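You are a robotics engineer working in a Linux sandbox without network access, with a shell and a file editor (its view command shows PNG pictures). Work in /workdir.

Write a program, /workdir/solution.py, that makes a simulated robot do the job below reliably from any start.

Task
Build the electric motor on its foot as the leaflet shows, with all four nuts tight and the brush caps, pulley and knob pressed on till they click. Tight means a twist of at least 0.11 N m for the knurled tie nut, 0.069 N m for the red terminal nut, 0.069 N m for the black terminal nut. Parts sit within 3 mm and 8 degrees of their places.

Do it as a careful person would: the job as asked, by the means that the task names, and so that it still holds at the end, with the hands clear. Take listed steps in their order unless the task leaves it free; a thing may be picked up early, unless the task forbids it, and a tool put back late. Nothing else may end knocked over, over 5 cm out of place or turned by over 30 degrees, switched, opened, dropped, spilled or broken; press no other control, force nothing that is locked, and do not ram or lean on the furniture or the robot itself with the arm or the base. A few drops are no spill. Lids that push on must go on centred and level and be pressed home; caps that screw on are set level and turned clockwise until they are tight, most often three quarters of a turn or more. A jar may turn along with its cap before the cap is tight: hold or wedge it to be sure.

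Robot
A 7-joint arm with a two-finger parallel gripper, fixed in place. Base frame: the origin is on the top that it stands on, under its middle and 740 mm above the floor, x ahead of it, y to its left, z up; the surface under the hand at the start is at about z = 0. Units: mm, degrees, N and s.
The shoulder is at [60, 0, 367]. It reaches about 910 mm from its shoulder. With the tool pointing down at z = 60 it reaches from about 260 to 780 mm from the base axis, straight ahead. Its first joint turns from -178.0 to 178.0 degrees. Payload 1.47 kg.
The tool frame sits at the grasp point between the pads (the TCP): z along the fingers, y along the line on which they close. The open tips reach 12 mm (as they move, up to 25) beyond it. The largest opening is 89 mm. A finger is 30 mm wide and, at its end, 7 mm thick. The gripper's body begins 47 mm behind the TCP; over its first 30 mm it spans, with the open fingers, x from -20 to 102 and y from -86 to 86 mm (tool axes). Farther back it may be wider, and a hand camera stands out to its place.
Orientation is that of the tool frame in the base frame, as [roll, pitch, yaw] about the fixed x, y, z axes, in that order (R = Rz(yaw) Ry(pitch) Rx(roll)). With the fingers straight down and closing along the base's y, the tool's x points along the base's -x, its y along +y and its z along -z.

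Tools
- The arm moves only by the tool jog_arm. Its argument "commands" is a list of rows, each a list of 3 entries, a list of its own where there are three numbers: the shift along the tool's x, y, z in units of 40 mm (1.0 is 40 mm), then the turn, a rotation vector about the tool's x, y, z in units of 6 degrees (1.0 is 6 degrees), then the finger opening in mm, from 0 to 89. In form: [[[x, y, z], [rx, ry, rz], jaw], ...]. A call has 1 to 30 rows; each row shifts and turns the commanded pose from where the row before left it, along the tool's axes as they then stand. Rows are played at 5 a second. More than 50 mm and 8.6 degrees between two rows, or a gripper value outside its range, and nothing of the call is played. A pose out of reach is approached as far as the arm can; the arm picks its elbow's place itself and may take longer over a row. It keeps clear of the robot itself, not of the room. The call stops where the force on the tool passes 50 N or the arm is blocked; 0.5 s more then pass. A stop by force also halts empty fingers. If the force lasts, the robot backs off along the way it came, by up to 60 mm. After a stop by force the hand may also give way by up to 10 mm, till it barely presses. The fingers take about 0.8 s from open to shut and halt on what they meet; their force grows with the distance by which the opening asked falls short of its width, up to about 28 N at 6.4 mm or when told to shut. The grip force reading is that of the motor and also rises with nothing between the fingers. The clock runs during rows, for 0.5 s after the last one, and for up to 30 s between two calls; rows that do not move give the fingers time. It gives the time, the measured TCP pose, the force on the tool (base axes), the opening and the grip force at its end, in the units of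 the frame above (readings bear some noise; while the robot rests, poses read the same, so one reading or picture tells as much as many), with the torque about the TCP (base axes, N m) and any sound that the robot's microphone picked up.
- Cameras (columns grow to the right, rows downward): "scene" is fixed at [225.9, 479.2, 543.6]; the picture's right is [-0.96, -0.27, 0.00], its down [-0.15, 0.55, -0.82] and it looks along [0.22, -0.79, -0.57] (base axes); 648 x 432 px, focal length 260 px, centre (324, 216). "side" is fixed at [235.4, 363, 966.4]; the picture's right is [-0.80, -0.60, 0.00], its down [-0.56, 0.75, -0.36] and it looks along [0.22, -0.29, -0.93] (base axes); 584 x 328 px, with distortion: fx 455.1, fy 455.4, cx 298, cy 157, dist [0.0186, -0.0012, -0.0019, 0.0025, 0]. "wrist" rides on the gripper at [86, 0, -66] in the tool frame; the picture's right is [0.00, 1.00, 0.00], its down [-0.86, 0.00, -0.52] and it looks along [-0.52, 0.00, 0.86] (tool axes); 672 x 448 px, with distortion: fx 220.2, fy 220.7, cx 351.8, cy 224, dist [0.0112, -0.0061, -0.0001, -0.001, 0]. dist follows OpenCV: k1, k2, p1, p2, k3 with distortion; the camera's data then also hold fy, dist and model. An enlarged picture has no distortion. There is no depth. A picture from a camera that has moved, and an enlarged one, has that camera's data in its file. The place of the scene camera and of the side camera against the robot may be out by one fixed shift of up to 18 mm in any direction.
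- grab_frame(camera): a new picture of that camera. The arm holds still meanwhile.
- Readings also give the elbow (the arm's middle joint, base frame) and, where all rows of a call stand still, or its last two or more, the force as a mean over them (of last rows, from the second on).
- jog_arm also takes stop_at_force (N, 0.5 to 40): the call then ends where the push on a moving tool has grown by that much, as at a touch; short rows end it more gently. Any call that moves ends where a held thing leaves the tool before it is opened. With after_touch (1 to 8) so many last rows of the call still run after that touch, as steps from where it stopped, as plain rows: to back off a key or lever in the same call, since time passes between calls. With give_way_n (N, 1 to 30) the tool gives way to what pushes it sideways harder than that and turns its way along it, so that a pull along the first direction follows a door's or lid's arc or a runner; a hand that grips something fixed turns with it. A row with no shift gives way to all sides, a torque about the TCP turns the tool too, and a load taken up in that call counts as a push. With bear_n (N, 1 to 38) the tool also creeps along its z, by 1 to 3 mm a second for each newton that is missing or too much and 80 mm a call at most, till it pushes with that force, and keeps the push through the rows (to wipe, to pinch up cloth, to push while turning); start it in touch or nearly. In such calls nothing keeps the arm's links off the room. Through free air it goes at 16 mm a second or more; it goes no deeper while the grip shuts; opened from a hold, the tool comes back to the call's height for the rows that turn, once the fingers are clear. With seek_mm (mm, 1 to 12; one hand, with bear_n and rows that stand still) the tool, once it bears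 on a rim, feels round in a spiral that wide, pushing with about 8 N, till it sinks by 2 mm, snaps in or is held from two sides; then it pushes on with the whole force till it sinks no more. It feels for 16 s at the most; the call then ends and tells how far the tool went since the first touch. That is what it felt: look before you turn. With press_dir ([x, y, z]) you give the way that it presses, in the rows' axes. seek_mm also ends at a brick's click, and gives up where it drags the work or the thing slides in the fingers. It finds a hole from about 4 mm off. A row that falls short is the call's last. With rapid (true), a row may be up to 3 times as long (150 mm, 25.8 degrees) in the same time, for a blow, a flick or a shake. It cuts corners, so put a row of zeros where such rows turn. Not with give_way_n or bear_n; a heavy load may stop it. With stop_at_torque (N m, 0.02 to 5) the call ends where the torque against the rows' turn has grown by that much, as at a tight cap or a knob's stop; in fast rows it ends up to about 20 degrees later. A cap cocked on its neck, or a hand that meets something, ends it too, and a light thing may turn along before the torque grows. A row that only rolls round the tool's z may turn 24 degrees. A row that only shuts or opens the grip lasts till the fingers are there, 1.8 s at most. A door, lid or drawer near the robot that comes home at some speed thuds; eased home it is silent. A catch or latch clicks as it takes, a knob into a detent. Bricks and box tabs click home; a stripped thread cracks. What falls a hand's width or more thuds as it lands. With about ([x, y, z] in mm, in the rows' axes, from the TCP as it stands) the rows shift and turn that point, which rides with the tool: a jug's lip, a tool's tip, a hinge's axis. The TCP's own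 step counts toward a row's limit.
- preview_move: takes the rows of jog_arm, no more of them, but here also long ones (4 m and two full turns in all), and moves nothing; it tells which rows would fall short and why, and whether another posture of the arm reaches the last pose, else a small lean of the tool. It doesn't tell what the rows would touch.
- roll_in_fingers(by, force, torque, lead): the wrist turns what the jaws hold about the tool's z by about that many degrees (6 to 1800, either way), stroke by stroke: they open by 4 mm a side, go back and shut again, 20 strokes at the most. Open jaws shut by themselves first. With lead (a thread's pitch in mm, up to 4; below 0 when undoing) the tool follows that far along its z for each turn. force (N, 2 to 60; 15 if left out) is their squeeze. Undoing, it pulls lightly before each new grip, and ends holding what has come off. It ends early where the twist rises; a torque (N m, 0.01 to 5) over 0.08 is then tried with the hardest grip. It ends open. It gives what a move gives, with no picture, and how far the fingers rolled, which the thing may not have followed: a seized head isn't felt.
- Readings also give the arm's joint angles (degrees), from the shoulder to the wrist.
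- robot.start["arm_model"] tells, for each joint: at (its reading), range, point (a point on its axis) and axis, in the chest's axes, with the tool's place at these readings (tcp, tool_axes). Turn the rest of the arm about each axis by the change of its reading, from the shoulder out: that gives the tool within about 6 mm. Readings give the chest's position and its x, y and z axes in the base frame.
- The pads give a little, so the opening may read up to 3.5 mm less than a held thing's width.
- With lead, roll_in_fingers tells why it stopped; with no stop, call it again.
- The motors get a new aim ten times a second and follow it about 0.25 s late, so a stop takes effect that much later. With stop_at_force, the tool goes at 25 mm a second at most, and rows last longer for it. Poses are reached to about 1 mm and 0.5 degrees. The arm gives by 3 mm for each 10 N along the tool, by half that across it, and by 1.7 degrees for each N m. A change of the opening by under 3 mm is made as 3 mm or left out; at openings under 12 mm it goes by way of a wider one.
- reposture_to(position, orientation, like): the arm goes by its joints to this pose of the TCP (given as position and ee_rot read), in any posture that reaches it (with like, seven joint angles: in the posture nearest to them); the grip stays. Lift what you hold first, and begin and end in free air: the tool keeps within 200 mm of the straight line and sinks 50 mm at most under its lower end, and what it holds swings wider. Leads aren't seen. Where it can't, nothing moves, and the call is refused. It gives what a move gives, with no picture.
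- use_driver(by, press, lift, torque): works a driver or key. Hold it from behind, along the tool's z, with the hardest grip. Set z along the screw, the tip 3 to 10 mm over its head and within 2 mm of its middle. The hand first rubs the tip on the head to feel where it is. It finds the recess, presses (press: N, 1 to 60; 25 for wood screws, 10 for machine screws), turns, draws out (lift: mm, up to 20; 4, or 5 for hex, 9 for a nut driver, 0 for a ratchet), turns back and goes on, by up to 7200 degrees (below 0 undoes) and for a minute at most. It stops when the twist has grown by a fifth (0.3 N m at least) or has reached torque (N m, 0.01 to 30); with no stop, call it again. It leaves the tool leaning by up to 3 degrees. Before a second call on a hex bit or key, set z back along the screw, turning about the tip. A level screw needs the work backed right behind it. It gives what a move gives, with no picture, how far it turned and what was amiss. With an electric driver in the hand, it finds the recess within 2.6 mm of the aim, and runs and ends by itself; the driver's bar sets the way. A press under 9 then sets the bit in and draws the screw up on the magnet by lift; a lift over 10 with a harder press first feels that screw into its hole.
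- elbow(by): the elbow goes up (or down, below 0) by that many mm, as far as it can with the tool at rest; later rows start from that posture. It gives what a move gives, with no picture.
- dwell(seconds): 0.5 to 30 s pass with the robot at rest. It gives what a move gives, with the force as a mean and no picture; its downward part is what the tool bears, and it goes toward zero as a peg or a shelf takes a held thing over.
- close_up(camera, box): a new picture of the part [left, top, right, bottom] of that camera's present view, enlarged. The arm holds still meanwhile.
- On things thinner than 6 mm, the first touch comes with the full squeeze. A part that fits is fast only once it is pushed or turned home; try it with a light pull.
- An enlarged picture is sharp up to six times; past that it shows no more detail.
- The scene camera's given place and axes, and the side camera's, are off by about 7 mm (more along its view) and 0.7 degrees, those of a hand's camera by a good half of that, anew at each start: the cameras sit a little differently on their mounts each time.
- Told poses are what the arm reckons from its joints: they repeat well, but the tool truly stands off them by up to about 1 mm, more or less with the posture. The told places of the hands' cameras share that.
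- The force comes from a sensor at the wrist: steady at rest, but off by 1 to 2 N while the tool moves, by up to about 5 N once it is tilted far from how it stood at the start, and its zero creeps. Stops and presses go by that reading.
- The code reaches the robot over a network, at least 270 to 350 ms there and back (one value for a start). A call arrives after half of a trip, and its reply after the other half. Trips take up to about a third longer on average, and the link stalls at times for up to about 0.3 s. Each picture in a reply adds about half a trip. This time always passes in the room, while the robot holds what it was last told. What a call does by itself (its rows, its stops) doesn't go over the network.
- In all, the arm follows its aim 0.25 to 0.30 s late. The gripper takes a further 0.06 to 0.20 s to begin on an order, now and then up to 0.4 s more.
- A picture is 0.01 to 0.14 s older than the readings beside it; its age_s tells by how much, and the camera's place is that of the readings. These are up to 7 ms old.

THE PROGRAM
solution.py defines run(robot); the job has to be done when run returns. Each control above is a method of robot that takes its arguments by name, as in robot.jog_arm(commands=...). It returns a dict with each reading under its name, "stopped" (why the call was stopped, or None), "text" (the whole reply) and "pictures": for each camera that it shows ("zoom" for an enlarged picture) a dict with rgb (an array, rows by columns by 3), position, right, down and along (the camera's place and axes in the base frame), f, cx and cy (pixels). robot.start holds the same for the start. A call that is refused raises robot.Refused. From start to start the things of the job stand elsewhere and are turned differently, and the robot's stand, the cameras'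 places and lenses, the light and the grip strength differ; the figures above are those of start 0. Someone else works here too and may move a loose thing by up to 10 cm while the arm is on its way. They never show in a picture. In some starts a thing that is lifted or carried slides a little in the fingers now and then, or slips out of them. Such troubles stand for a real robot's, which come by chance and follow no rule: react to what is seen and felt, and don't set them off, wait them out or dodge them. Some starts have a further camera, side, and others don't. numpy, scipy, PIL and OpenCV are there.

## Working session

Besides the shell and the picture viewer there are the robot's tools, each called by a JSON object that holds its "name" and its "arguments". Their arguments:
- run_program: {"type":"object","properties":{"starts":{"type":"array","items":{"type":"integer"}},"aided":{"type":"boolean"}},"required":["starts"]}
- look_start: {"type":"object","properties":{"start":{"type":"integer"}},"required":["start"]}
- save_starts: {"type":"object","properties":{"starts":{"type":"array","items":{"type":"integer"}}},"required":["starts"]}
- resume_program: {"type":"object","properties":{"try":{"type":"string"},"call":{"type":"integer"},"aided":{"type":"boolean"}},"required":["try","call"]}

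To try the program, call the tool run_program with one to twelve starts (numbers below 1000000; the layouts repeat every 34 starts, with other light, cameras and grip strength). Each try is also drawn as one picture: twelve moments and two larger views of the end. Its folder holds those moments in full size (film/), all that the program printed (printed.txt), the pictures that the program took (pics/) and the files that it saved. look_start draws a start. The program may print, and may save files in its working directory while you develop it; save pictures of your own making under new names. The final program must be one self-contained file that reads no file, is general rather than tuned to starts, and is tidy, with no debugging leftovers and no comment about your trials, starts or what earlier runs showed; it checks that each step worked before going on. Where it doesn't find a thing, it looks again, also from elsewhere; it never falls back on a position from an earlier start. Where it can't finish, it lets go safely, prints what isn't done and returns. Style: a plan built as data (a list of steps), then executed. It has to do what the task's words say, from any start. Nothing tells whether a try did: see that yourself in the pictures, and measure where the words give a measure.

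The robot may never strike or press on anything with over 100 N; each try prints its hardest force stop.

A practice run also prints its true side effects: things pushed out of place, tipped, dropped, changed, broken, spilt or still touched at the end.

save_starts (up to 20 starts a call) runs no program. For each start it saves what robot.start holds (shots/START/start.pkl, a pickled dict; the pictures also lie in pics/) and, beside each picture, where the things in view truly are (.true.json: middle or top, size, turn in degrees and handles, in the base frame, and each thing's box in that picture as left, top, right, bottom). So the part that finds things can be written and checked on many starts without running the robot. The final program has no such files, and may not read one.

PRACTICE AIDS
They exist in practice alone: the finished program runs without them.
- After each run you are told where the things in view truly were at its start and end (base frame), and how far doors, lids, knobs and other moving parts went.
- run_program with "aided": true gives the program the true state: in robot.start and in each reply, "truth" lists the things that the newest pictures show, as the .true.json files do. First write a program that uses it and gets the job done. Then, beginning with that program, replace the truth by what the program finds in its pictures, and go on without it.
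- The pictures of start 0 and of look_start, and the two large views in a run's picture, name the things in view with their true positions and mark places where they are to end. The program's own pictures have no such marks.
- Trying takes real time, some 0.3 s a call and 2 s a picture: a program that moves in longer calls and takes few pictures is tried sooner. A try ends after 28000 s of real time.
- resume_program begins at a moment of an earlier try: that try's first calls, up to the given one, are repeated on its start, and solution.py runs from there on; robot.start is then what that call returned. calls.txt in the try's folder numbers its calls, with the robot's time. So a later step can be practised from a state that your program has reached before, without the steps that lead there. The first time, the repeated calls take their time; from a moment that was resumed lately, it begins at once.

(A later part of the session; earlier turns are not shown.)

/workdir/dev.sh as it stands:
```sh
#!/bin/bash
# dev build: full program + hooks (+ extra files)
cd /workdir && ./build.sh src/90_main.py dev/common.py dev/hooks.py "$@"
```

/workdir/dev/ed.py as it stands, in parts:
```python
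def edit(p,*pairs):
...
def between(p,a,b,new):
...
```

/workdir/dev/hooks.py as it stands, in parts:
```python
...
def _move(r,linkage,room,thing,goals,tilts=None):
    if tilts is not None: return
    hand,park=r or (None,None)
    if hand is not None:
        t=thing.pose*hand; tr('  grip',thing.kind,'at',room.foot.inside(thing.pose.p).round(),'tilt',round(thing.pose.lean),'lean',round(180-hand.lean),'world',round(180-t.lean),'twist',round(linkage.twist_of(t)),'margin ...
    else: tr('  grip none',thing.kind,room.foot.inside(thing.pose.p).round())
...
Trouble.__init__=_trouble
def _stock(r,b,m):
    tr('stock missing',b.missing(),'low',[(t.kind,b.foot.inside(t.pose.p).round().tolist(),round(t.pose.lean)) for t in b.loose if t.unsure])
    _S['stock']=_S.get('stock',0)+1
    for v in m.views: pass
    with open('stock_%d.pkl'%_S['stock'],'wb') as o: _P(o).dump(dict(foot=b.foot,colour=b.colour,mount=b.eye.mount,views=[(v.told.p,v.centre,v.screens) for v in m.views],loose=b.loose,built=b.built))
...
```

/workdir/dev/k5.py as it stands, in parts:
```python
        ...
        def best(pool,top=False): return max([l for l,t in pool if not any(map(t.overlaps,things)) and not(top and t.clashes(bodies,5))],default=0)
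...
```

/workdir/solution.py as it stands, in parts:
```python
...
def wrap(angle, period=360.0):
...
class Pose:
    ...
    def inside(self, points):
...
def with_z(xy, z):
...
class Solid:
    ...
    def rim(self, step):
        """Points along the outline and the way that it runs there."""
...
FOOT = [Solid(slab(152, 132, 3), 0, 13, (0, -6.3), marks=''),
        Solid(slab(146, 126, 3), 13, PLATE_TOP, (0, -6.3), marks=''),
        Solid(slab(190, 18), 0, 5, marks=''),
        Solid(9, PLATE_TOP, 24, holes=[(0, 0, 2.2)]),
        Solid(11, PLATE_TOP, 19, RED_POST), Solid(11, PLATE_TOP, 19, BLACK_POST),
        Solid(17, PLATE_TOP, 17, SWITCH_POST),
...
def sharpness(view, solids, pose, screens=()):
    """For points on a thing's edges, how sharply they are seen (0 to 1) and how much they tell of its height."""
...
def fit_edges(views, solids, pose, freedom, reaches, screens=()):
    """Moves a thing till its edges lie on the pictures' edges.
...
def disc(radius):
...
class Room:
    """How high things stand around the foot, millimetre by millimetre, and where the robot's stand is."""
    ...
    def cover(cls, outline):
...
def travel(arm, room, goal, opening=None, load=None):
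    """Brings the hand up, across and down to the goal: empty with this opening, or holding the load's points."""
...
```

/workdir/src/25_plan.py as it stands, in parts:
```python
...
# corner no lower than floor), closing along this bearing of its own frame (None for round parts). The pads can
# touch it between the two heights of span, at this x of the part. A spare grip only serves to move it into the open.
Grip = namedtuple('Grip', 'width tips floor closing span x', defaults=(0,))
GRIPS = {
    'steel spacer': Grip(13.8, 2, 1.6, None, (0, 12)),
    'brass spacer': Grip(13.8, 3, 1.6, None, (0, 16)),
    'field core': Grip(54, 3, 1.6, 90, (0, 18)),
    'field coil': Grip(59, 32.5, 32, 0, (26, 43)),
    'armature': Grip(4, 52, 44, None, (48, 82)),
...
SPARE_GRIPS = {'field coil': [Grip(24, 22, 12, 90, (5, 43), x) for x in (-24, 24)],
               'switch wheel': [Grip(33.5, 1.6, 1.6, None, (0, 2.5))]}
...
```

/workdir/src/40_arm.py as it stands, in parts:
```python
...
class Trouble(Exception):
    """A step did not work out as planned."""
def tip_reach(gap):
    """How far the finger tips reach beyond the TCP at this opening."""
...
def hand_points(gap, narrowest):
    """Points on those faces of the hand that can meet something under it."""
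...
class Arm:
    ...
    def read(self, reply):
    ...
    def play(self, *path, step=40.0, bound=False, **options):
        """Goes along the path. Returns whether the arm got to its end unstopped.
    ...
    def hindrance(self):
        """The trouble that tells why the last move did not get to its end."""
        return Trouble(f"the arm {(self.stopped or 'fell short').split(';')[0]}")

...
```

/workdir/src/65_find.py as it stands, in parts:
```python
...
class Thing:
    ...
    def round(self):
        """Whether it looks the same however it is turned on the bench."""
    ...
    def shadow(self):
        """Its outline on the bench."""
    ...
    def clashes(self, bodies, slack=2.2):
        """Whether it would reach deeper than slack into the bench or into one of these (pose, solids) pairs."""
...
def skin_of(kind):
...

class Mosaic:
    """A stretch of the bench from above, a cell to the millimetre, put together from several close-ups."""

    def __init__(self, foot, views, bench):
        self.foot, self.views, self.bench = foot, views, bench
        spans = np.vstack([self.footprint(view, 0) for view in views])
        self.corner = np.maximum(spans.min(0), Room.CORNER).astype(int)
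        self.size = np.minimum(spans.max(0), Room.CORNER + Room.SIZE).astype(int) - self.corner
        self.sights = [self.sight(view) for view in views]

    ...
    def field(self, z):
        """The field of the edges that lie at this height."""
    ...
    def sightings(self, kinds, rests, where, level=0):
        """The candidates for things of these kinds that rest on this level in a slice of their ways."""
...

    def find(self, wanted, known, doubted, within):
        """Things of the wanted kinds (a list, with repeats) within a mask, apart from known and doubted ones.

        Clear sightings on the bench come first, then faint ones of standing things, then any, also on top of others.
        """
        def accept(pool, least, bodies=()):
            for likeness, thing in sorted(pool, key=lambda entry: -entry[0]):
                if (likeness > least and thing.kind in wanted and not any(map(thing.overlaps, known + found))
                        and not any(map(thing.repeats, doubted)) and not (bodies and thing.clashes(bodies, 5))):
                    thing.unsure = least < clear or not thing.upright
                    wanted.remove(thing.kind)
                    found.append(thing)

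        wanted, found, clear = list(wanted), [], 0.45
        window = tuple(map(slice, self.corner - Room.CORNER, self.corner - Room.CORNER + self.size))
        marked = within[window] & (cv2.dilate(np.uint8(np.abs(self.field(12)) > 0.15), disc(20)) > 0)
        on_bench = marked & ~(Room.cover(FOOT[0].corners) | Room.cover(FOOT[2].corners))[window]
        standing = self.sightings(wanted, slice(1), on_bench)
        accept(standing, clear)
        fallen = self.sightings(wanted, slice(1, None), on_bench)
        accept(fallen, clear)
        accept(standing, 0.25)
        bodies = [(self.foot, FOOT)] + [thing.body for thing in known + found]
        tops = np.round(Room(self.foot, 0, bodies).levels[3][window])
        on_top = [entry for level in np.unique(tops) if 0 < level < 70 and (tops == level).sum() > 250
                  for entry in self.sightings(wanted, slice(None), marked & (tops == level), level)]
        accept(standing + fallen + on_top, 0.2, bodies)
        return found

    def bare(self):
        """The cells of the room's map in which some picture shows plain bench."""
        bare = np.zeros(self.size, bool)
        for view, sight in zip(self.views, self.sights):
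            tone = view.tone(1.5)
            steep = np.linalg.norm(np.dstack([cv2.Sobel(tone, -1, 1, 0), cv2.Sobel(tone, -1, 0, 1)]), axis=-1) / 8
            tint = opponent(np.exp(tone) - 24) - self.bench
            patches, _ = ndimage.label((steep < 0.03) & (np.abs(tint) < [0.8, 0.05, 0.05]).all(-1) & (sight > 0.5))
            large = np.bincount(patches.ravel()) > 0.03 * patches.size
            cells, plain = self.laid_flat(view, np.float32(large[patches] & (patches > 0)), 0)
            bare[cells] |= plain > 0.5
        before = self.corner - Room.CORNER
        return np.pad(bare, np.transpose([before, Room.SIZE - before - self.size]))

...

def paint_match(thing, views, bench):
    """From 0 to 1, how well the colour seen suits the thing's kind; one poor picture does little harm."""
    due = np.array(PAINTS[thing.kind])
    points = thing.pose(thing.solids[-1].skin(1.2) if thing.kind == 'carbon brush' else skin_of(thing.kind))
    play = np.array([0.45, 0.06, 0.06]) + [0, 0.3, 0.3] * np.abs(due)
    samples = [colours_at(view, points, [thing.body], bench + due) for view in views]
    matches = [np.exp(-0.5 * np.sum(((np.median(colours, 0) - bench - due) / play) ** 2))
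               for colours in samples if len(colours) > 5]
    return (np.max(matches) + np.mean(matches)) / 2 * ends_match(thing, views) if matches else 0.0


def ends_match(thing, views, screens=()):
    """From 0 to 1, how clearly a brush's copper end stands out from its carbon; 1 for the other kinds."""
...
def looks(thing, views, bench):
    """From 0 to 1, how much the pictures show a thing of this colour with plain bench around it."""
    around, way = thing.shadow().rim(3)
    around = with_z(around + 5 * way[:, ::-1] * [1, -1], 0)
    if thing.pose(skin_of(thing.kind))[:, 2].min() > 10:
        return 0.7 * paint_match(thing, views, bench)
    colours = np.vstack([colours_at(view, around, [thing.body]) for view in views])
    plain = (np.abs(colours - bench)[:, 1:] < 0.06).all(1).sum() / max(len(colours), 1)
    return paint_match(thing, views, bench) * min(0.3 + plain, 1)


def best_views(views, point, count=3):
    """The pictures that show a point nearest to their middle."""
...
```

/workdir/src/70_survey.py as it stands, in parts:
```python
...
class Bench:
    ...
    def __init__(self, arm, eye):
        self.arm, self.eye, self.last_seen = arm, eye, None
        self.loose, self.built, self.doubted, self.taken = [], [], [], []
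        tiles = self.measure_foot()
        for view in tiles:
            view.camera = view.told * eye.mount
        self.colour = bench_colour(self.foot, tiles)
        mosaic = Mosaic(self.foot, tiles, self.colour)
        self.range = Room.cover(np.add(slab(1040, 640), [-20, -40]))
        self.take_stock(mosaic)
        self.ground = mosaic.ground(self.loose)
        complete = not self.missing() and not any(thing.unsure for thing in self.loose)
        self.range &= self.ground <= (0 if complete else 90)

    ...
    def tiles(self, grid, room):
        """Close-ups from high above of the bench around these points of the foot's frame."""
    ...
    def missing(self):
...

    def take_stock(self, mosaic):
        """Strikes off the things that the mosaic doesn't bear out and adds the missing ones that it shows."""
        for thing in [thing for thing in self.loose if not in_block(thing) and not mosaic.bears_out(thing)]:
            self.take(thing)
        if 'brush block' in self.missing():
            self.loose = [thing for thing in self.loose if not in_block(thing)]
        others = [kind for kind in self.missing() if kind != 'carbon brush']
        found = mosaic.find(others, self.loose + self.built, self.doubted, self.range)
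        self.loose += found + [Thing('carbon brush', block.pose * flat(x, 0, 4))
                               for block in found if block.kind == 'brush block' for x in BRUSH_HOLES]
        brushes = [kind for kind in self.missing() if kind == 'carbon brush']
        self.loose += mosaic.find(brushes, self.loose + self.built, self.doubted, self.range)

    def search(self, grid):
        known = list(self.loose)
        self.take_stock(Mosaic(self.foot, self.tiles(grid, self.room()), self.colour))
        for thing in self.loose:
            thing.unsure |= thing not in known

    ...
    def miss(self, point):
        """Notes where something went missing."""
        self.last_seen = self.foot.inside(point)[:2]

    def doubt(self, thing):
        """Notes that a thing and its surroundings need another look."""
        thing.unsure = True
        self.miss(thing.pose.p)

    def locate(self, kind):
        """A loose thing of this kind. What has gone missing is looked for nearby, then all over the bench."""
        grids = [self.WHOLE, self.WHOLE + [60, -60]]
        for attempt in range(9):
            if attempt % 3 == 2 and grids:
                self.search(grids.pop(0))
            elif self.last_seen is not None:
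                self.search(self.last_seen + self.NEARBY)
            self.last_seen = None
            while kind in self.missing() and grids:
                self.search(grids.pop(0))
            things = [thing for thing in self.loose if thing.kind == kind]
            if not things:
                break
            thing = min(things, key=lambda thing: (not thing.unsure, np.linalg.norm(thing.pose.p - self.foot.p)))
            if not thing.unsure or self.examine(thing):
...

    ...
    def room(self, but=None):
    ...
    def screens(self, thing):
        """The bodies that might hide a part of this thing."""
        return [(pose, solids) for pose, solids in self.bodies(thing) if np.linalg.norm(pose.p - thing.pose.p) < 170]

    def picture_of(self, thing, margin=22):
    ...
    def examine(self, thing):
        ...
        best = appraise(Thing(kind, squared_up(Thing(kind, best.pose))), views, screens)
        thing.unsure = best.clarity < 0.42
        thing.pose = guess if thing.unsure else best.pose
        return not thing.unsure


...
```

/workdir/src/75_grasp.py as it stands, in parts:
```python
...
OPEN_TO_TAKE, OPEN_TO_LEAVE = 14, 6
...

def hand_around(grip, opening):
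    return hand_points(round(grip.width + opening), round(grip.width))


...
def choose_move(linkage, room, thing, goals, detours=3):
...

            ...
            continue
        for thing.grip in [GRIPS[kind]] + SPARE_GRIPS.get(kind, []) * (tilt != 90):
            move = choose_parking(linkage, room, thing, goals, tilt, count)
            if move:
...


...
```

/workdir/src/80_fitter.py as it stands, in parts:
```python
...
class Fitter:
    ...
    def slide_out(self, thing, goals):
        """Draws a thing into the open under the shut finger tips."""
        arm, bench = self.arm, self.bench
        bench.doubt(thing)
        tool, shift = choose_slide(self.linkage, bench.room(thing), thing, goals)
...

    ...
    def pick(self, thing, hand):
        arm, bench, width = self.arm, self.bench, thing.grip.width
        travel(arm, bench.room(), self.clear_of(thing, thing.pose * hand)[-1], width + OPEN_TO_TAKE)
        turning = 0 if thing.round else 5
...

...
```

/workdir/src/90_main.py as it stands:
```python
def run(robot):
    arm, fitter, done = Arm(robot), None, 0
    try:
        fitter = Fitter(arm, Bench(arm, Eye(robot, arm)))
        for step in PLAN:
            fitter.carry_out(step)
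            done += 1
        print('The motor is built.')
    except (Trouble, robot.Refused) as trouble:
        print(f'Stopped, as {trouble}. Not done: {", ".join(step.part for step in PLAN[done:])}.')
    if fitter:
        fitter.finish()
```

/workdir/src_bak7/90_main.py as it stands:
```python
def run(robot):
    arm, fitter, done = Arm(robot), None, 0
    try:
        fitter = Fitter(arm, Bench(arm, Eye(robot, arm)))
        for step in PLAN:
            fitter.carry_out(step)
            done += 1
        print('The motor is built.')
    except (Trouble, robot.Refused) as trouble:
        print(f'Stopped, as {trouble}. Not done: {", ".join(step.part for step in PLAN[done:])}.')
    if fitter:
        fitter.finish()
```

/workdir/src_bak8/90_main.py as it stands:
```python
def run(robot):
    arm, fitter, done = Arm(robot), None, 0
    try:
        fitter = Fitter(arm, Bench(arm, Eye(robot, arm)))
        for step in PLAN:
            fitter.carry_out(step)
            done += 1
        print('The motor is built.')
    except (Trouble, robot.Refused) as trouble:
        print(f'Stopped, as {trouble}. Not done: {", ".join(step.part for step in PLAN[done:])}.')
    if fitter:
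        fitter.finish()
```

```bash
cd /workdir && cat runs/0[4-6]*/printed.txt 2>/dev/null | grep -o "the arm .*" | sed 's/[0-9.]\+/N/g' | sort | uniq -c | sort -rn | head; grep -n "OPEN_TO_TAKE" src/*.py | cut -c1-170
```

```text
    107 the arm was held up on its wayN
      6 the arm stopped in row N: the held thing left the toolN
      3 the arm the held thing left the toolN
src/75_grasp.py:4:OPEN_TO_TAKE, OPEN_TO_LEAVE = 14, 6
src/75_grasp.py:30:    depth = -room.around(tool(hand_around(thing.grip, OPEN_TO_TAKE)))
src/75_grasp.py:91:    opened = thing.grip.width + OPEN_TO_TAKE
src/75_grasp.py:96:    return approachable(linkage, room, thing.pose * hand, hand_around(thing.grip, OPEN_TO_TAKE))
src/75_grasp.py:117:    body, best, best_hand, tried = hand_around(thing.grip, OPEN_TO_TAKE), np.inf, None, {}
src/75_grasp.py:162:    rest, body = set_down(part, hand, tilt)[0], hand_around(part.grip, OPEN_TO_TAKE)
src/75_grasp.py:173:    holds, body = holds_on(room, thing), hand_around(thing.grip, OPEN_TO_TAKE)
src/80_fitter.py:73:        body = hand_around(thing.grip, OPEN_TO_TAKE)
src/80_fitter.py:79:        travel(arm, bench.room(), self.clear_of(thing, thing.pose * hand)[-1], width + OPEN_TO_TAKE)
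src/80_fitter.py:102:        feeling = self.bench.room(thing).around(tool(hand_around(thing.grip, OPEN_TO_TAKE)), 1.0) < 0
src/80_fitter.py:103:        stretch = max(tip_reach(width) - tip_reach(width + OPEN_TO_TAKE), 0) * -tool.R[2, 2]
```

```bash
cd /workdir && python3 - <<'E'
exec(open('/workdir/dev/ed.py').read())
# d: a narrower opening for cramped spots
edit('src/25_plan.py',
("""# touch it between the two heights of span, at this x of the part. A spare grip only serves to move it into the open.
Grip = namedtuple('Grip', 'width tips floor closing span x', defaults=(0,))""",
"""# touch it between the two heights of span, at this x of the part. The fingers come to it wider than it by play.
# A spare grip only serves to move a part into the open.
Grip = namedtuple('Grip', 'width tips floor closing span x play', defaults=(0, 14))"""))
s=open('src/75_grasp.py').read()
s=s.replace("hand_around(thing.grip, OPEN_TO_TAKE)","hand_around(thing.grip)").replace("hand_around(part.grip, OPEN_TO_TAKE)","hand_around(part.grip)")
open('src/75_grasp.py','w').write(s)
edit('src/75_grasp.py',
("OPEN_TO_TAKE, OPEN_TO_LEAVE = 14, 6","OPEN_TO_LEAVE = 6"),
("""def hand_around(grip, opening):
    return hand_points(round(grip.width + opening), round(grip.width))""",
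"""def hand_around(grip, play=None):
    return hand_points(round(grip.width + (play or grip.play)), round(grip.width))"""),
("opened = thing.grip.width + OPEN_TO_TAKE","opened = thing.grip.width + thing.grip.play"),
("""        for thing.grip in [GRIPS[kind]] + SPARE_GRIPS.get(kind, []) * (tilt != 90):
""","""        for thing.grip in [GRIPS[kind], *SPARE_GRIPS.get(kind, []) * (tilt != 90), GRIPS[kind]._replace(play=7)]:
"""))
edit('src/80_fitter.py',
("body = hand_around(thing.grip, OPEN_TO_TAKE)","body = hand_around(thing.grip)"),
("[-1], width + OPEN_TO_TAKE)","[-1], thing.grip.width + thing.grip.play)"),
("        arm, bench, width = self.arm, self.bench, thing.grip.width\n        travel(arm, bench.room(), self.clear_of","        arm, bench = self.arm, self.bench\n        travel(arm, bench.room(), self.clear_of"),
("around(tool(hand_around(thing.grip, OPEN_TO_TAKE)), 1.0)","around(tool(hand_around(thing.grip)), 1.0)"),
("tip_reach(width + OPEN_TO_TAKE)","tip_reach(width + thing.grip.play)"))
# e: wording
edit('src/40_arm.py',
("""        return Trouble(f"the arm {(self.stopped or 'fell short').split(';')[0]}")""",
"""        return Trouble(f"a move ended early ({(self.stopped or 'the arm fell short').split(';')[0]})")"""))
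# b: anywhere, for the needed kind
between('src/65_find.py','    def find(self, wanted','    def bare(self)','''    def scrutinise(self, thing, bodies):
        """Sets a thing where the pictures have it, at any tilt among these bodies, and tells its likeness."""
        views, screens = best_views(self.views, thing.middle), bodies_near(thing, bodies)
        if not views:
            return 0.0
        thing.pose = fit_edges(views, thing.solids, thing.pose, [2, 2, 2, 4, 4, 4], (2.5, 1.5, 0.8), screens).pose
        sharp = np.hstack([sharpness(view, thing.solids, thing.pose, screens)[0] for view in views])
        return sharp.sum() / (len(sharp) + 60) * paint_match(thing, views, self.bench, 0.5)

    def find(self, wanted, known, doubted, within, needed):
        """Things of the wanted kinds (a list, with repeats) within a mask, apart from known and doubted ones.

        Clear sightings on the bench come first, then faint ones of standing things. One of the needed kind is
        then taken however it lies, also on top of others.
        """
        def accept(pool, least):
            for likeness, thing in sorted(pool, key=lambda entry: -entry[0]):
                if (likeness > least and thing.kind in wanted and not any(map(thing.overlaps, known + found))
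                        and not any(map(thing.repeats, doubted))):
                    thing.unsure = least < clear or not thing.upright
                    wanted.remove(thing.kind)
                    found.append(thing)

        wanted, found, clear = list(wanted), [], 0.45
        window = tuple(map(slice, self.corner - Room.CORNER, self.corner - Room.CORNER + self.size))
        marked = within[window] & (cv2.dilate(np.uint8(np.abs(self.field(12)) > 0.15), disc(20)) > 0)
        on_bench = marked & ~(Room.cover(FOOT[0].corners) | Room.cover(FOOT[2].corners))[window]
        standing = self.sightings(wanted, slice(1), on_bench)
        accept(standing, clear)
        fallen = self.sightings(wanted, slice(1, None), on_bench)
        accept(fallen, clear)
        accept(standing, 0.25)
        if needed in wanted:
            bodies = [(self.foot, FOOT)] + [thing.body for thing in known + found]
            tops = np.round(Room(self.foot, 0, bodies).levels[3][window])
            on_top = [entry for level in np.unique(tops) if 0 < level < 70 and (tops == level).sum() > 250
                      for entry in self.sightings([needed], slice(None), marked & (tops == level), level)]
            accept([(self.scrutinise(thing, bodies), thing) for _, thing in standing + fallen + on_top
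                    if thing.kind == needed and not thing.clashes(bodies, 5)], 0.25)
        return found

''')
edit('src/65_find.py',
('''def paint_match(thing, views, bench):
    """From 0 to 1, how well the colour seen suits the thing's kind; one poor picture does little harm."""''',
'''def paint_match(thing, views, bench, least=0.0):
    """From least to 1, how well the colour seen suits the thing's kind; one poor picture does little harm."""'''),
('''    return (np.max(matches) + np.mean(matches)) / 2 * ends_match(thing, views) if matches else 0.0''',
'''    match = (np.max(matches) + np.mean(matches)) / 2 if matches else 0.0
    return (least + (1 - least) * match) * ends_match(thing, views)'''),
('''    around, way = thing.shadow().rim(3)
    around = with_z(around + 5 * way[:, ::-1] * [1, -1], 0)
    if thing.pose(skin_of(thing.kind))[:, 2].min() > 10:
        return 0.7 * paint_match(thing, views, bench)
''','''    if thing.pose(skin_of(thing.kind))[:, 2].min() > 10:
        return 0.7 * paint_match(thing, views, bench, 0.25)
    around, way = thing.shadow().rim(3)
    around = with_z(around + 5 * way[:, ::-1] * [1, -1], 0)
'''),
('''class Mosaic:
''','''def bodies_near(thing, bodies):
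    """Those of the (pose, solids) pairs that might hide a part of this thing."""
    return [(pose, solids) for pose, solids in bodies if np.linalg.norm(pose.p - thing.pose.p) < 170]


class Mosaic:
'''))
# a, c
edit('src/70_survey.py',
("self.arm, self.eye, self.last_seen = arm, eye, None","self.arm, self.eye, self.to_search = arm, eye, None"),
("    def take_stock(self, mosaic):","    def take_stock(self, mosaic, needed=None):"),
("self.doubted, self.range)\n        self.loose += found","self.doubted, self.range, needed)\n        self.loose += found"),
("mosaic.find(brushes, self.loose + self.built, self.doubted, self.range)","mosaic.find(brushes, self.loose + self.built, self.doubted, self.range, needed)"),
("""    def search(self, grid):
        known = list(self.loose)
        self.take_stock(Mosaic(self.foot, self.tiles(grid, self.room()), self.colour))""",
"""    def search(self, grid, kind):
        known = list(self.loose)
        self.take_stock(Mosaic(self.foot, self.tiles(grid, self.room()), self.colour), kind)"""),
("        self.last_seen = self.foot.inside(point)[:2]","        self.to_search = self.foot.inside(point)[:2] + self.NEARBY"),
('''        """Notes that a thing and its surroundings need another look."""
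        thing.unsure = True
        self.miss(thing.pose.p)
''','''        """Notes that a thing and its surroundings need another look; where holds keep failing, the whole bench."""
        thing.unsure = True
        self.miss(thing.pose.p)
        if len(thing.shunned) % 3 == 2:
            self.to_search = self.WHOLE
'''),
("""                self.search(grids.pop(0))
            elif self.last_seen is not None:
                self.search(self.last_seen + self.NEARBY)
            self.last_seen = None
            while kind in self.missing() and grids:
                self.search(grids.pop(0))""","""                self.search(grids.pop(0), kind)
            elif self.to_search is not None:
                self.search(self.to_search, kind)
            self.to_search = None
            while kind in self.missing() and grids:
                self.search(grids.pop(0), kind)"""),
('''        """The bodies that might hide a part of this thing."""
        return [(pose, solids) for pose, solids in self.bodies(thing) if np.linalg.norm(pose.p - thing.pose.p) < 170]
''','''        return bodies_near(thing, self.bodies(thing))
'''),
("        thing.unsure = best.clarity < 0.42\n","        thing.unsure = best.clarity < (0.5 if abs(wrap(best.pose.lean, 90)) > 10 else 0.42)\n"))
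E
grep -n "last_seen\|OPEN_TO_TAKE" src/* dev/hooks.py dev/common.py dev/x_*.py | cut -c1-120
sed -i 's/hand_around(thing.grip,OPEN_TO_TAKE)/hand_around(thing.grip)/' dev/hooks.py
sed -i "s/def _stock(r,b,m):/def _stock(r,b,m,needed=None):/; s/'touch',touch_of(thing.grip,hand),/'touch',touch_of(thing.grip,hand),'play',thing.grip.play,/" dev/hooks.py
./build.sh; awk 'length>120' solution.py
```

```text
dev/hooks.py:42:        t=thing.pose*hand; tr('  grip',thing.kind,'at',room.foot.inside(thing.pose.p).round(),'tilt',rou
dev/x_sab.py:3:    b,L=f.bench,f.linkage; room=b.room(thing); kind=thing.kind; body=hand_around(thing.grip,OPEN_TO_TAKE)
2234 solution.py
```

```bash
cd /workdir && (OMP_NUM_THREADS=1 python3 dev/k6.py 0 > v/k6_0.txt 2>&1 & OMP_NUM_THREADS=1 python3 dev/k6.py 1 > v/k6_1.txt 2>&1; wait); cat v/k6_?.txt | wc -l; cat v/k6_?.txt | grep -v "missing \[\] unsure \[\] new \[\] gone \[\]" | cut -c1-250
```

```text
Still running in the background as job /tmp/bash_jobs.1000/a7e87f3bf970 (pid 16496).
```

```bash
cd /workdir && cat /tmp/bash_jobs.1000/a7e87f3bf970/stdout
```

```text
106
061_start211 16s missing [] unsure [('switch wheel', [150, 96, 0], 0)] new [] gone []
049_start156 20s missing [] unsure [('armature', [-62, 80, 18], 90)] new [] gone []
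033_start88 21s missing [] unsure [('armature', [-63, 80, 18], 90)] new [] gone []
030_start51 17s missing [] unsure [('switch wheel', [289, -132, 0], 0)] new [] gone []
061_start210 22s missing [] unsure [('armature', [-85, 13, 1], 35)] new [] gone []
052_start204 14s missing [] unsure [('brush block', [-189, 104, 0], 0)] new [('tie nut', [76, 107, 0], 0), ('switch wheel', [-107, 94, 0], 0)] gone [('tie nut', [291, 84, 10], 0)]
040_start138 15s missing [] unsure [('switch wheel', [14, 84, 0], 0)] new [] gone []
034_start122 22s missing [] unsure [('armature', [-63, 80, 18], 90)] new [] gone []
033_start85 17s missing [] unsure [('switch wheel', [290, -132, 0], 0)] new [] gone []
031_start74 21s missing [] unsure [('armature', [-85, 13, 1], 35)] new [] gone []
```

```bash
cd /workdir && ./dev.sh dev/x_slip.py
```

```text
2373 solution.py
```

{"name": "run_program", "arguments": {"starts": [209,213,1071,216,217,218,219,220]}}

```text
start 209: the program ran to its end; ended at 1946 s after 856 calls; force stops 0; side effects: none; picture: runs/062_start209/film.png
truly, at the start (base frame, mm): steel spacer middle [630.0, 84.0, 6.0], turned 174.0 degrees; brass spacer middle [402.0, 153.0, 8.0], turned 82.0 degrees; steel spacer middle [565.0, 380.0, 6.0], turned -178.0 degrees; brass spacer middle [629.0, 274.0, 8.0], turned 56.0 degrees; field core middle [536.0, 224.0, 9.0], turned -132.0 degrees; field coil middle [406.0, 273.0, 22.0], turned -6.0 degrees; motor armature middle [653.0, 318.0, 43.0], turned -123.0 degrees; brush plate middle [367.0, -82.0, 15.0], turned -128.0 degrees; copper switch wheel middle [469.0, -123.0, 6.0], turned 9.0 degrees; knurled tie nut middle [277.0, -54.0, 5.0], turned 171.0 degrees; knurled tie nut middle [282.0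, -129.0, 5.0], turned -90.0 degrees; brush cap middle [377.0, 58.0, 8.0], turned 166.0 degrees; brush cap middle [166.0, -8.0, 8.0], turned 4.0 degrees; teal motor pulley middle [361.0, 179.0, 7.0], turned -128.0 degrees; cream switch knob middle [616.0, 433.0, 7.0], turned -26.0 degrees; red terminal nut middle [264.0, 27.0, 6.0], turned 1.0 degrees
truly, at the end (base frame, mm): steel spacer middle [523.0, 103.0, 20.0], turned -176.0 degrees; brass spacer middle [522.0, 102.0, 52.0], turned 52.0 degrees; steel spacer middle [463.0, 43.0, 20.0], turned 151.0 degrees; brass spacer middle [464.0, 43.0, 52.0], turned 68.0 degrees; field core middle [502.0, 64.0, 35.0], turned -135.0 degrees; field coil middle [522.0, 44.0, 36.0], turned 45.0 degrees; motor armature middle [493.0, 73.0, 59.0], turned -142.0 degrees; brush plate middle [481.0, -21.0, 14.0], turned -163.0 degrees; copper switch wheel middle [469.0, -123.0, 6.0], turned 9.0 degrees; knurled tie nut middle [277.0, -54.0, 5.0], turned 171.0 degrees; knurled tie nut middle [282.0, -129.0, 5.0], turned -90.0 degrees; brush cap middle [377.0, 58.0, 8.0], turned 166.0 degrees; brush cap middle [166.0, -8.0, 8.0], turned 4.0 degrees; teal motor pulley middle [361.0, 179.0, 7.0], turned -128.0 degrees; cream switch knob middle [616.0, 433.0, 7.0], turned -26.0 degrees; red terminal nut middle [264.0, 27.0, 6.0], turned 1.0 degrees
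The brass spacer: the arm was held up on its way.
The field coil: the arm was held up on its way.
The brush plate: the arm was held up on its way.
The brush plate: there is no room to take it.
The brush plate: there is no room to take it.
The brush plate: there is no room to take it.
The brush plate: there is no room to take it.
The brush plate: there is no room to take it.
The brush plate: there is no room to take it.
The brush plate: there is no room to take it.
The brush plate: there is no room to take it.
The brush plate: there is no room to take it.
The brush plate: there is no room to take it.
The brush plate: there is no room to take it.
Stopped, as the brush plate could not be fitted. Not done: brush plate, tie nut, tie nut, carbon brush, carbon brush, brush cap, brush cap, pulley, black nut, red nut, switch wheel, switch knob.

start 213: the program ran to its end; ended at 2947 s after 1535 calls; force stops 0; side effects: none; picture: runs/062_start213/film.png
truly, at the start (base frame, mm): steel spacer middle [550.0, 360.0, 6.0], turned 137.0 degrees; brass spacer middle [331.0, 195.0, 8.0], turned -124.0 degrees; steel spacer middle [398.0, 61.0, 6.0], turned -49.0 degrees; brass spacer middle [294.0, 8.0, 8.0], turned 85.0 degrees; field core middle [289.0, 272.0, 9.0], turned -8.0 degrees; field coil middle [430.0, 159.0, 22.0], turned 6.0 degrees; motor armature middle [328.0, 141.0, 43.0], turned 62.0 degrees; brush plate middle [696.0, 272.0, 15.0], turned 28.0 degrees; carbon brush middle [425.0, 405.0, 16.0], turned 9.0 degrees; copper switch wheel middle [642.0, 183.0, 6.0], turned -103.0 degrees; knurled tie nut middle [462.0, 110.0, 5.0], turned -13.0 degrees; knurled tie nut middle [417.0, 316.0, 5.0], turned 143.0 degrees; brush cap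 middle [483.0, 415.0, 8.0], turned -54.0 degrees; brush cap middle [612.0, 73.0, 8.0], turned 59.0 degrees; teal motor pulley middle [605.0, 289.0, 7.0], turned 32.0 degrees; cream switch knob middle [563.0, 75.0, 7.0], turned 66.0 degrees
truly, at the end (base frame, mm): steel spacer middle [459.0, 247.0, 20.0], turned -131.0 degrees; brass spacer middle [458.0, 247.0, 52.0], turned -154.0 degrees; steel spacer middle [543.0, 247.0, 20.0], turned -64.0 degrees; brass spacer middle [542.0, 247.0, 52.0], turned -104.0 degrees; field core middle [500.0, 260.0, 35.0], turned 0.0 degrees; field coil middle [500.0, 288.0, 36.0], turned 0.0 degrees; motor armature middle [500.0, 247.0, 59.0], turned 67.0 degrees; brush plate middle [500.0, 247.0, 66.0], turned 0.0 degrees; copper switch wheel middle [642.0, 183.0, 6.0], turned -103.0 degrees; knurled tie nut middle [542.0, 247.0, 73.0], turned -4.0 degrees; knurled tie nut middle [458.0, 247.0, 73.0], turned 119.0 degrees; brush cap middle [416.0, 431.0, 7.0], turned 82.0 degrees; brush cap middle [612.0, 73.0, 8.0], turned 59.0 degrees; teal motor pulley middle [605.0, 289.0, 7.0], turned 32.0 degrees; cream switch knob middle [563.0, 75.0, 7.0], turned 66.0 degrees; red terminal nut middle [600.0, 114.0, 6.0], turned 113.0 degrees
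The steel spacer: the arm was held up on its way.
The steel spacer: a move ended early (stopped in row 7: the held thing left the tool).
The steel spacer: it is not where it was.
The steel spacer: the arm was held up on its way.
The brass spacer: the arm was held up on its way.
The field coil: a move ended early (stopped in row 4: the held thing left the tool).
The armature: the arm was held up on its way.
The tie nut: the arm was held up on its way.
The carbon brush: the arm was held up on its way.
The carbon brush: the fingers did not close on it.
The carbon brush: the hand has no room at its place.
The carbon brush: the hand has no room at its place.
The carbon brush: the arm was held up on its way.
The carbon brush: there is no room to take it.
The carbon brush: it does not sit at its place.
The carbon brush: it slipped out of the fingers.
The brush cap: a move ended early (stopped in row 5: the held thing left the tool).
The brush cap: there is no room to take it.
The brush cap: there is no room to take it.
The brush cap: there is no room to take it.
The brush cap: there is no room to take it.
The brush cap: there is no room to take it.
The brush cap: there is no room to take it.
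The brush cap: there is no room to take it.
The brush cap: there is no room to take it.
The brush cap: there is no room to take it.
The brush cap: there is no room to take it.
The brush cap: there is no room to take it.
Stopped, as the brush cap could not be fitted. Not done: brush cap, brush cap, pulley, black nut, red nut, switch wheel, switch knob.

start 1071: the program ran to its end; ended at 8682 s after 4406 calls; force stops 0; side effects: none; picture: runs/062_start1071/film.png
truly, at the start (base frame, mm): steel spacer middle [539.0, 413.0, 6.0], turned -66.0 degrees; brass spacer middle [642.0, 115.0, 8.0], turned 91.0 degrees; steel spacer middle [490.0, 31.0, 6.0], turned -16.0 degrees; brass spacer middle [666.0, 387.0, 8.0], turned -157.0 degrees; field core middle [631.0, 244.0, 9.0], turned -158.0 degrees; field coil middle [521.0, 279.0, 22.0], turned 132.0 degrees; motor armature middle [796.0, 285.0, 43.0], turned 142.0 degrees; brush plate middle [321.0, 43.0, 15.0], turned -109.0 degrees; copper switch wheel middle [195.0, 32.0, 6.0], turned 66.0 degrees; knurled tie nut middle [393.0, -92.0, 5.0], turned -83.0 degrees; knurled tie nut middle [548.0, 23.0, 5.0], turned -180.0 degrees; brush cap middle [383.0, 355.0, 8.0], turned 109.0 degrees; brush cap middle [467.0, -28.0, 8.0], turned 40.0 degrees; teal motor pulley middle [380.0, -172.0, 7.0], turned 31.0 degrees; cream switch knob middle [468.0, 243.0, 7.0], turned -167.0 degrees; red terminal nut middle [226.0, -25.0, 6.0], turned -173.0 degrees
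truly, at the end (base frame, mm): steel spacer middle [463.0, 113.0, 20.0], turned -126.0 degrees; brass spacer middle [522.0, 173.0, 52.0], turned -136.0 degrees; steel spacer middle [522.0, 173.0, 20.0], turned 83.0 degrees; brass spacer middle [503.0, 144.0, 31.0], turned 135.0 degrees; field core middle [502.0, 134.0, 35.0], turned -135.0 degrees; field coil middle [521.0, 279.0, 22.0], turned 132.0 degrees; motor armature middle [796.0, 285.0, 43.0], turned 142.0 degrees; brush plate middle [321.0, 43.0, 15.0], turned -109.0 degrees; carbon brush middle [742.0, 214.0, 16.0], turned -114.0 degrees; carbon brush middle [727.0, 179.0, 16.0], turned -114.0 degrees; copper switch wheel middle [195.0, 32.0, 6.0], turned 66.0 degrees; knurled tie nut middle [393.0, -92.0, 5.0], turned -83.0 degrees; knurled tie nut middle [548.0, 23.0, 5.0], turned -180.0 degrees; brush cap middle [383.0, 355.0, 8.0], turned 109.0 degrees; brush cap middle [467.0, -28.0, 8.0], turned 40.0 degrees; teal motor pulley middle [380.0, -172.0, 7.0], turned 31.0 degrees
The steel spacer: the arm was held up on its way.
The brass spacer: the arm was held up on its way.
The brass spacer: the arm was held up on its way.
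The brass spacer: it is not to be seen.
The brass spacer: it is not to be seen.
The brass spacer: it is not to be seen.
The brass spacer: it is not to be seen.
The brass spacer: it is not to be seen.
The brass spacer: it is not to be seen.
The brass spacer: there is no room to take it.
The brass spacer: it is not to be seen.
The brass spacer: it is not to be seen.
A look is left out: the way is blocked.
A look is left out: the way is blocked.
A look is left out: the way is blocked.
A look is left out: the way is blocked.
A look is left out: the way is blocked.
A look is left out: the way is blocked.
The brass spacer: it is not to be seen.
The brass spacer: it is not to be seen.
Stopped, as the brass spacer could not be fitted. Not done: brass spacer, field coil, armature, brush plate, tie nut, tie nut, carbon brush, carbon brush, brush cap, brush cap, pulley, black nut, red nut, switch wheel, switch knob.

start 216: the program ran to its end; ended at 6303 s after 3070 calls; force stops 0; side effects: none; picture: runs/062_start216/film.png
truly, at the start (base frame, mm): steel spacer middle [502.0, -39.0, 6.0], turned 86.0 degrees; brass spacer middle [529.0, 9.0, 8.0], turned 81.0 degrees; steel spacer middle [262.0, 38.0, 6.0], turned 107.0 degrees; brass spacer middle [584.0, -28.0, 8.0], turned 1.0 degrees; field core middle [376.0, -37.0, 9.0], turned 136.0 degrees; field coil middle [235.0, -235.0, 22.0], turned 155.0 degrees; motor armature middle [343.0, 171.0, 43.0], turned -44.0 degrees; brush plate middle [625.0, -186.0, 15.0], turned -81.0 degrees; carbon brush middle [460.0, 75.0, 16.0], turned -36.0 degrees; carbon brush middle [491.0, 53.0, 16.0], turned -36.0 degrees; copper switch wheel middle [325.0, -155.0, 6.0], turned 1.0 degrees; knurled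 tie nut middle [333.0, -339.0, 5.0], turned -24.0 degrees; knurled tie nut middle [745.0, -268.0, 5.0], turned -6.0 degrees; brush cap middle [534.0, -67.0, 8.0], turned 18.0 degrees; brush cap middle [644.0, -92.0, 8.0], turned -164.0 degrees; teal motor pulley middle [499.0, -265.0, 7.0], turned -119.0 degrees
truly, at the end (base frame, mm): steel spacer middle [464.0, -114.0, 20.0], turned -13.0 degrees; brass spacer middle [523.0, -173.0, 52.0], turned -90.0 degrees; steel spacer middle [522.0, -173.0, 20.0], turned 92.0 degrees; brass spacer middle [463.0, -114.0, 52.0], turned -9.0 degrees; field core middle [502.0, -134.0, 35.0], turned -45.0 degrees; field coil middle [522.0, -115.0, 36.0], turned -45.0 degrees; motor armature middle [493.0, -143.0, 59.0], turned -94.0 degrees; brush plate middle [493.0, -144.0, 66.0], turned -45.0 degrees; copper switch wheel middle [325.0, -155.0, 6.0], turned 1.0 degrees; knurled tie nut middle [463.0, -114.0, 73.0], turned 17.0 degrees; knurled tie nut middle [523.0, -173.0, 73.0], turned -7.0 degrees; brush cap middle [539.0, -28.0, 8.0], turned 72.0 degrees; brush cap middle [644.0, -92.0, 8.0], turned -164.0 degrees; teal motor pulley middle [499.0, -265.0, 7.0], turned -119.0 degrees; cream switch knob middle [206.0, -66.0, 7.0], turned -62.0 degrees; red terminal nut middle [448.0, -374.0, 6.0], turned -79.0 degrees
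The steel spacer: it is not where it was.
The field core: the arm was held up on its way.
The brass spacer: the arm was held up on its way.
The brass spacer: it cannot be turned up.
The carbon brush: the arm was held up on its way.
The carbon brush: the arm was held up on its way.
The carbon brush: there is no room to take it.
The carbon brush: there is no room to take it.
The carbon brush: there is no room to take it.
The carbon brush: it cannot be turned up.
The carbon brush: there is no room to take it.
The carbon brush: there is no room to take it.
The carbon brush: it is not to be seen.
The carbon brush: it is not to be seen.
The carbon brush: it is not to be seen.
The carbon brush: there is no room to take it.
The carbon brush: it is not to be seen.
Stopped, as the carbon brush could not be fitted. Not done: carbon brush, brush cap, brush cap, pulley, black nut, red nut, switch wheel, switch knob.

start 217: the program ran to its end; ended at 5141 s after 2804 calls; force stops 0; side effects: none; picture: runs/062_start217/film.png
truly, at the start (base frame, mm): steel spacer middle [35.0, 361.0, 6.0], turned -118.0 degrees; brass spacer middle [125.0, 471.0, 8.0], turned 139.0 degrees; steel spacer middle [99.0, 376.0, 6.0], turned -18.0 degrees; brass spacer middle [208.0, 67.0, 8.0], turned 26.0 degrees; field core middle [321.0, 370.0, 9.0], turned 180.0 degrees; field coil middle [223.0, 264.0, 22.0], turned -50.0 degrees; motor armature middle [211.0, 156.0, 43.0], turned 3.0 degrees; brush plate middle [535.0, 349.0, 15.0], turned 25.0 degrees; carbon brush middle [209.0, 360.0, 16.0], turned -26.0 degrees; copper switch wheel middle [563.0, -18.0, 6.0], turned -110.0 degrees; knurled tie nut middle [544.0, 203.0, 5.0], turned 2.0 degrees; knurled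 tie nut middle [513.0, 91.0, 5.0], turned -90.0 degrees; brush cap middle [401.0, 103.0, 8.0], turned 41.0 degrees; brush cap middle [565.0, 154.0, 8.0], turned -146.0 degrees; teal motor pulley middle [407.0, 414.0, 7.0], turned 78.0 degrees; cream switch knob middle [384.0, 55.0, 7.0], turned 138.0 degrees
truly, at the end (base frame, mm): steel spacer middle [443.0, 247.0, 20.0], turned -178.0 degrees; brass spacer middle [442.0, 247.0, 52.0], turned -16.0 degrees; steel spacer middle [358.0, 247.0, 20.0], turned -135.0 degrees; brass spacer middle [358.0, 247.0, 52.0], turned 45.0 degrees; field core middle [400.0, 260.0, 35.0], turned 0.0 degrees; field coil middle [400.0, 288.0, 36.0], turned 0.0 degrees; motor armature middle [400.0, 247.0, 59.0], turned -8.0 degrees; brush plate middle [400.0, 247.0, 66.0], turned 180.0 degrees; copper switch wheel middle [563.0, -18.0, 6.0], turned -110.0 degrees; knurled tie nut middle [358.0, 247.0, 73.0], turned 75.0 degrees; knurled tie nut middle [442.0, 247.0, 73.0], turned -70.0 degrees; brush cap middle [401.0, 260.0, 74.0], turned 102.0 degrees; brush cap middle [400.0, 234.0, 74.0], turned -86.0 degrees; teal motor pulley middle [399.0, 327.0, 13.0], turned 167.0 degrees; cream switch knob middle [384.0, 55.0, 7.0], turned 138.0 degrees; red terminal nut middle [652.0, 319.0, 6.0], turned -69.0 degrees
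The steel spacer: the arm was held up on its way.
The brass spacer: it is not where it was.
The brass spacer: it is not where it was.
The brush plate: the arm was held up on its way.
The tie nut: the arm was held up on its way.
The tie nut: a move ended early (stopped in row 1: the held thing left the tool).
The carbon brush: the arm was held up on its way.
The pulley: the arm was held up on its way.
The pulley: it is not to be seen.
The pulley: it is not to be seen.
The pulley: it is not to be seen.
The pulley: it is not to be seen.
The pulley: it is not to be seen.
The pulley: it is not to be seen.
The pulley: it is not to be seen.
The pulley: it is not to be seen.
The pulley: it is not to be seen.
The pulley: it is not to be seen.
The pulley: it is not to be seen.
Stopped, as the pulley could not be fitted. Not done: pulley, black nut, red nut, switch wheel, switch knob.

start 218: the program ran to its end; ended at 2460 s after 1264 calls; force stops 1, the hardest at 50 N; side effects: none; picture: runs/062_start218/film.png
truly, at the start (base frame, mm): steel spacer middle [403.0, 373.0, 6.0], turned 171.0 degrees; brass spacer middle [101.0, 403.0, 8.0], turned -40.0 degrees; steel spacer middle [561.0, 192.0, 6.0], turned -175.0 degrees; brass spacer middle [380.0, 157.0, 8.0], turned 79.0 degrees; field core middle [299.0, 325.0, 9.0], turned -155.0 degrees; field coil middle [52.0, 274.0, 22.0], turned 140.0 degrees; motor armature middle [112.0, 465.0, 43.0], turned -139.0 degrees; brush plate middle [675.0, 294.0, 15.0], turned -8.0 degrees; carbon brush middle [303.0, 445.0, 16.0], turned 12.0 degrees; carbon brush middle [340.0, 453.0, 16.0], turned 12.0 degrees; copper switch wheel middle [686.0, 46.0, 6.0], turned 169.0 degrees; knurled tie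 nut middle [647.0, 408.0, 5.0], turned -179.0 degrees; knurled tie nut middle [558.0, 450.0, 5.0], turned -106.0 degrees; brush cap middle [558.0, 88.0, 8.0], turned 175.0 degrees; brush cap middle [624.0, 196.0, 8.0], turned -159.0 degrees; teal motor pulley middle [436.0, 106.0, 7.0], turned -78.0 degrees
truly, at the end (base frame, mm): steel spacer middle [408.0, 297.0, 20.0], turned 130.0 degrees; brass spacer middle [492.0, 297.0, 52.0], turned 129.0 degrees; steel spacer middle [492.0, 297.0, 20.0], turned -166.0 degrees; brass spacer middle [408.0, 297.0, 52.0], turned -27.0 degrees; field core middle [451.0, 310.0, 35.0], turned 180.0 degrees; field coil middle [450.0, 337.0, 36.0], turned 0.0 degrees; motor armature middle [450.0, 297.0, 59.0], turned -178.0 degrees; brush plate middle [450.0, 297.0, 66.0], turned 0.0 degrees; copper switch wheel middle [498.0, 244.0, 23.0], turned 139.0 degrees; knurled tie nut middle [492.0, 297.0, 73.0], turned -179.0 degrees; knurled tie nut middle [408.0, 297.0, 73.0], turned -120.0 degrees; brush cap middle [450.0, 284.0, 74.0], turned -102.0 degrees; brush cap middle [450.0, 310.0, 74.0], turned -92.0 degrees; teal motor pulley middle [450.0, 297.0, 99.0], turned -58.0 degrees; cream switch knob middle [498.0, 245.0, 36.0], turned -55.0 degrees; red terminal nut middle [392.0, 245.0, 30.0], turned -73.0 degrees
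The field core: the arm was held up on its way.
The brass spacer: the arm was held up on its way.
The brass spacer: the arm was held up on its way.
The field coil: the arm was held up on its way.
The tie nut: the arm was held up on its way.
The carbon brush: a move ended early (stopped in row 1: the held thing left the tool).
The carbon brush: the arm was held up on its way.
The brush cap: it does not click.
The brush cap: a move ended early (stopped in row 5: the held thing left the tool).
The brush cap: it does not go on.
The black nut: the arm was held up on its way.
The motor is built.

start 219: the program ran to its end; ended at 1412 s after 591 calls; force stops 0; side effects: none; picture: runs/062_start219/film.png
truly, at the start (base frame, mm): steel spacer middle [519.0, 154.0, 6.0], turned -50.0 degrees; brass spacer middle [390.0, 115.0, 8.0], turned 84.0 degrees; steel spacer middle [88.0, 285.0, 6.0], turned -104.0 degrees; brass spacer middle [373.0, 150.0, 8.0], turned 149.0 degrees; field core middle [310.0, 316.0, 9.0], turned -76.0 degrees; field coil middle [227.0, 186.0, 22.0], turned 102.0 degrees; motor armature middle [333.0, 207.0, 43.0], turned -122.0 degrees; brush plate middle [658.0, 382.0, 15.0], turned -9.0 degrees; carbon brush middle [320.0, 418.0, 16.0], turned -4.0 degrees; carbon brush middle [358.0, 416.0, 16.0], turned -4.0 degrees; copper switch wheel middle [475.0, 411.0, 6.0], turned -38.0 degrees; knurled tie nut middle [409.0, 200.0, 5.0], turned -168.0 degrees; knurled tie nut middle [462.0, 193.0, 5.0], turned -117.0 degrees; brush cap middle [499.0, 98.0, 8.0], turned -31.0 degrees; brush cap middle [664.0, 306.0, 8.0], turned -160.0 degrees; teal motor pulley middle [415.0, 404.0, 7.0], turned -151.0 degrees
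truly, at the end (base frame, mm): steel spacer middle [459.0, 297.0, 20.0], turned -30.0 degrees; brass spacer middle [389.0, 114.0, 8.0], turned 86.0 degrees; steel spacer middle [543.0, 297.0, 20.0], turned -144.0 degrees; brass spacer middle [159.0, 124.0, 7.0], turned 178.0 degrees; field core middle [500.0, 310.0, 35.0], turned 0.0 degrees; field coil middle [227.0, 186.0, 22.0], turned 102.0 degrees; motor armature middle [333.0, 207.0, 43.0], turned -122.0 degrees; brush plate middle [658.0, 382.0, 15.0], turned -9.0 degrees; carbon brush middle [320.0, 418.0, 16.0], turned -4.0 degrees; carbon brush middle [358.0, 416.0, 16.0], turned -4.0 degrees; copper switch wheel middle [475.0, 411.0, 6.0], turned -38.0 degrees; knurled tie nut middle [409.0, 200.0, 5.0], turned -168.0 degrees; knurled tie nut middle [462.0, 193.0, 5.0], turned -117.0 degrees; brush cap middle [499.0, 98.0, 8.0], turned -31.0 degrees; brush cap middle [664.0, 306.0, 8.0], turned -160.0 degrees; teal motor pulley middle [415.0, 404.0, 7.0], turned -151.0 degrees
The brass spacer: the arm was held up on its way.
The brass spacer: there is no room to take it.
The brass spacer: there is no room to take it.
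The brass spacer: there is no room to take it.
The brass spacer: there is no room to take it.
The brass spacer: there is no room to take it.
The brass spacer: there is no room to take it.
The brass spacer: there is no room to take it.
The brass spacer: there is no room to take it.
The brass spacer: there is no room to take it.
The brass spacer: there is no room to take it.
The brass spacer: there is no room to take it.
Stopped, as the brass spacer could not be fitted. Not done: brass spacer, brass spacer, field coil, armature, brush plate, tie nut, tie nut, carbon brush, carbon brush, brush cap, brush cap, pulley, black nut, red nut, switch wheel, switch knob.

start 220: the program ran to its end; ended at 5701 s after 3070 calls; force stops 0; side effects: none; picture: runs/062_start220/film.png
truly, at the start (base frame, mm): steel spacer middle [598.0, 429.0, 6.0], turned 176.0 degrees; brass spacer middle [549.0, 488.0, 8.0], turned 95.0 degrees; steel spacer middle [379.0, 150.0, 6.0], turned 115.0 degrees; brass spacer middle [586.0, 322.0, 8.0], turned -145.0 degrees; field core middle [334.0, 325.0, 9.0], turned -10.0 degrees; field coil middle [519.0, 411.0, 22.0], turned 108.0 degrees; motor armature middle [850.0, 231.0, 43.0], turned -116.0 degrees; brush plate middle [379.0, 7.0, 15.0], turned -106.0 degrees; carbon brush middle [665.0, 213.0, 16.0], turned -138.0 degrees; carbon brush middle [636.0, 187.0, 16.0], turned -138.0 degrees; copper switch wheel middle [513.0, 43.0, 6.0], turned -12.0 degrees; knurled tie nut middle [201.0, 222.0, 5.0], turned -132.0 degrees; knurled tie nut middle [563.0, 271.0, 5.0], turned -45.0 degrees; brush cap middle [230.0, 23.0, 8.0], turned 81.0 degrees; brush cap middle [301.0, 56.0, 8.0], turned -101.0 degrees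; teal motor pulley middle [640.0, 120.0, 7.0], turned 142.0 degrees
truly, at the end (base frame, mm): steel spacer middle [463.0, 114.0, 20.0], turned 166.0 degrees; brass spacer middle [463.0, 114.0, 52.0], turned -15.0 degrees; steel spacer middle [523.0, 173.0, 20.0], turned 155.0 degrees; brass spacer middle [522.0, 173.0, 52.0], turned 147.0 degrees; field core middle [502.0, 134.0, 35.0], turned -135.0 degrees; field coil middle [522.0, 115.0, 36.0], turned 45.0 degrees; motor armature middle [493.0, 143.0, 59.0], turned 68.0 degrees; brush plate middle [493.0, 143.0, 66.0], turned -135.0 degrees; carbon brush middle [502.0, 134.0, 68.0], turned -179.0 degrees; copper switch wheel middle [513.0, 43.0, 6.0], turned -12.0 degrees; knurled tie nut middle [463.0, 114.0, 73.0], turned -162.0 degrees; knurled tie nut middle [523.0, 173.0, 73.0], turned -55.0 degrees; brush cap middle [230.0, 23.0, 8.0], turned 81.0 degrees; brush cap middle [301.0, 56.0, 8.0], turned -101.0 degrees; teal motor pulley middle [640.0, 120.0, 7.0], turned 142.0 degrees; cream switch knob middle [683.0, 420.0, 7.0], turned -172.0 degrees
The brass spacer: the arm was held up on its way.
The brass spacer: the arm was held up on its way.
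The brass spacer: it cannot be turned up.
The armature: the arm was held up on its way.
The brush plate: the arm was held up on its way.
The brush plate: it does not go on.
The carbon brush: a move ended early (stopped in row 2: the held thing left the tool).
The carbon brush: the fingers did not close on it.
The carbon brush: it is not to be seen.
The carbon brush: it is not to be seen.
The carbon brush: it is not to be seen.
The carbon brush: it is not to be seen.
The carbon brush: it is not to be seen.
The carbon brush: it is not to be seen.
The carbon brush: it is not to be seen.
The carbon brush: there is no room to take it.
The carbon brush: there is no room to take it.
The carbon brush: it is not to be seen.
Stopped, as the carbon brush could not be fitted. Not done: carbon brush, brush cap, brush cap, pulley, black nut, red nut, switch wheel, switch knob.
```

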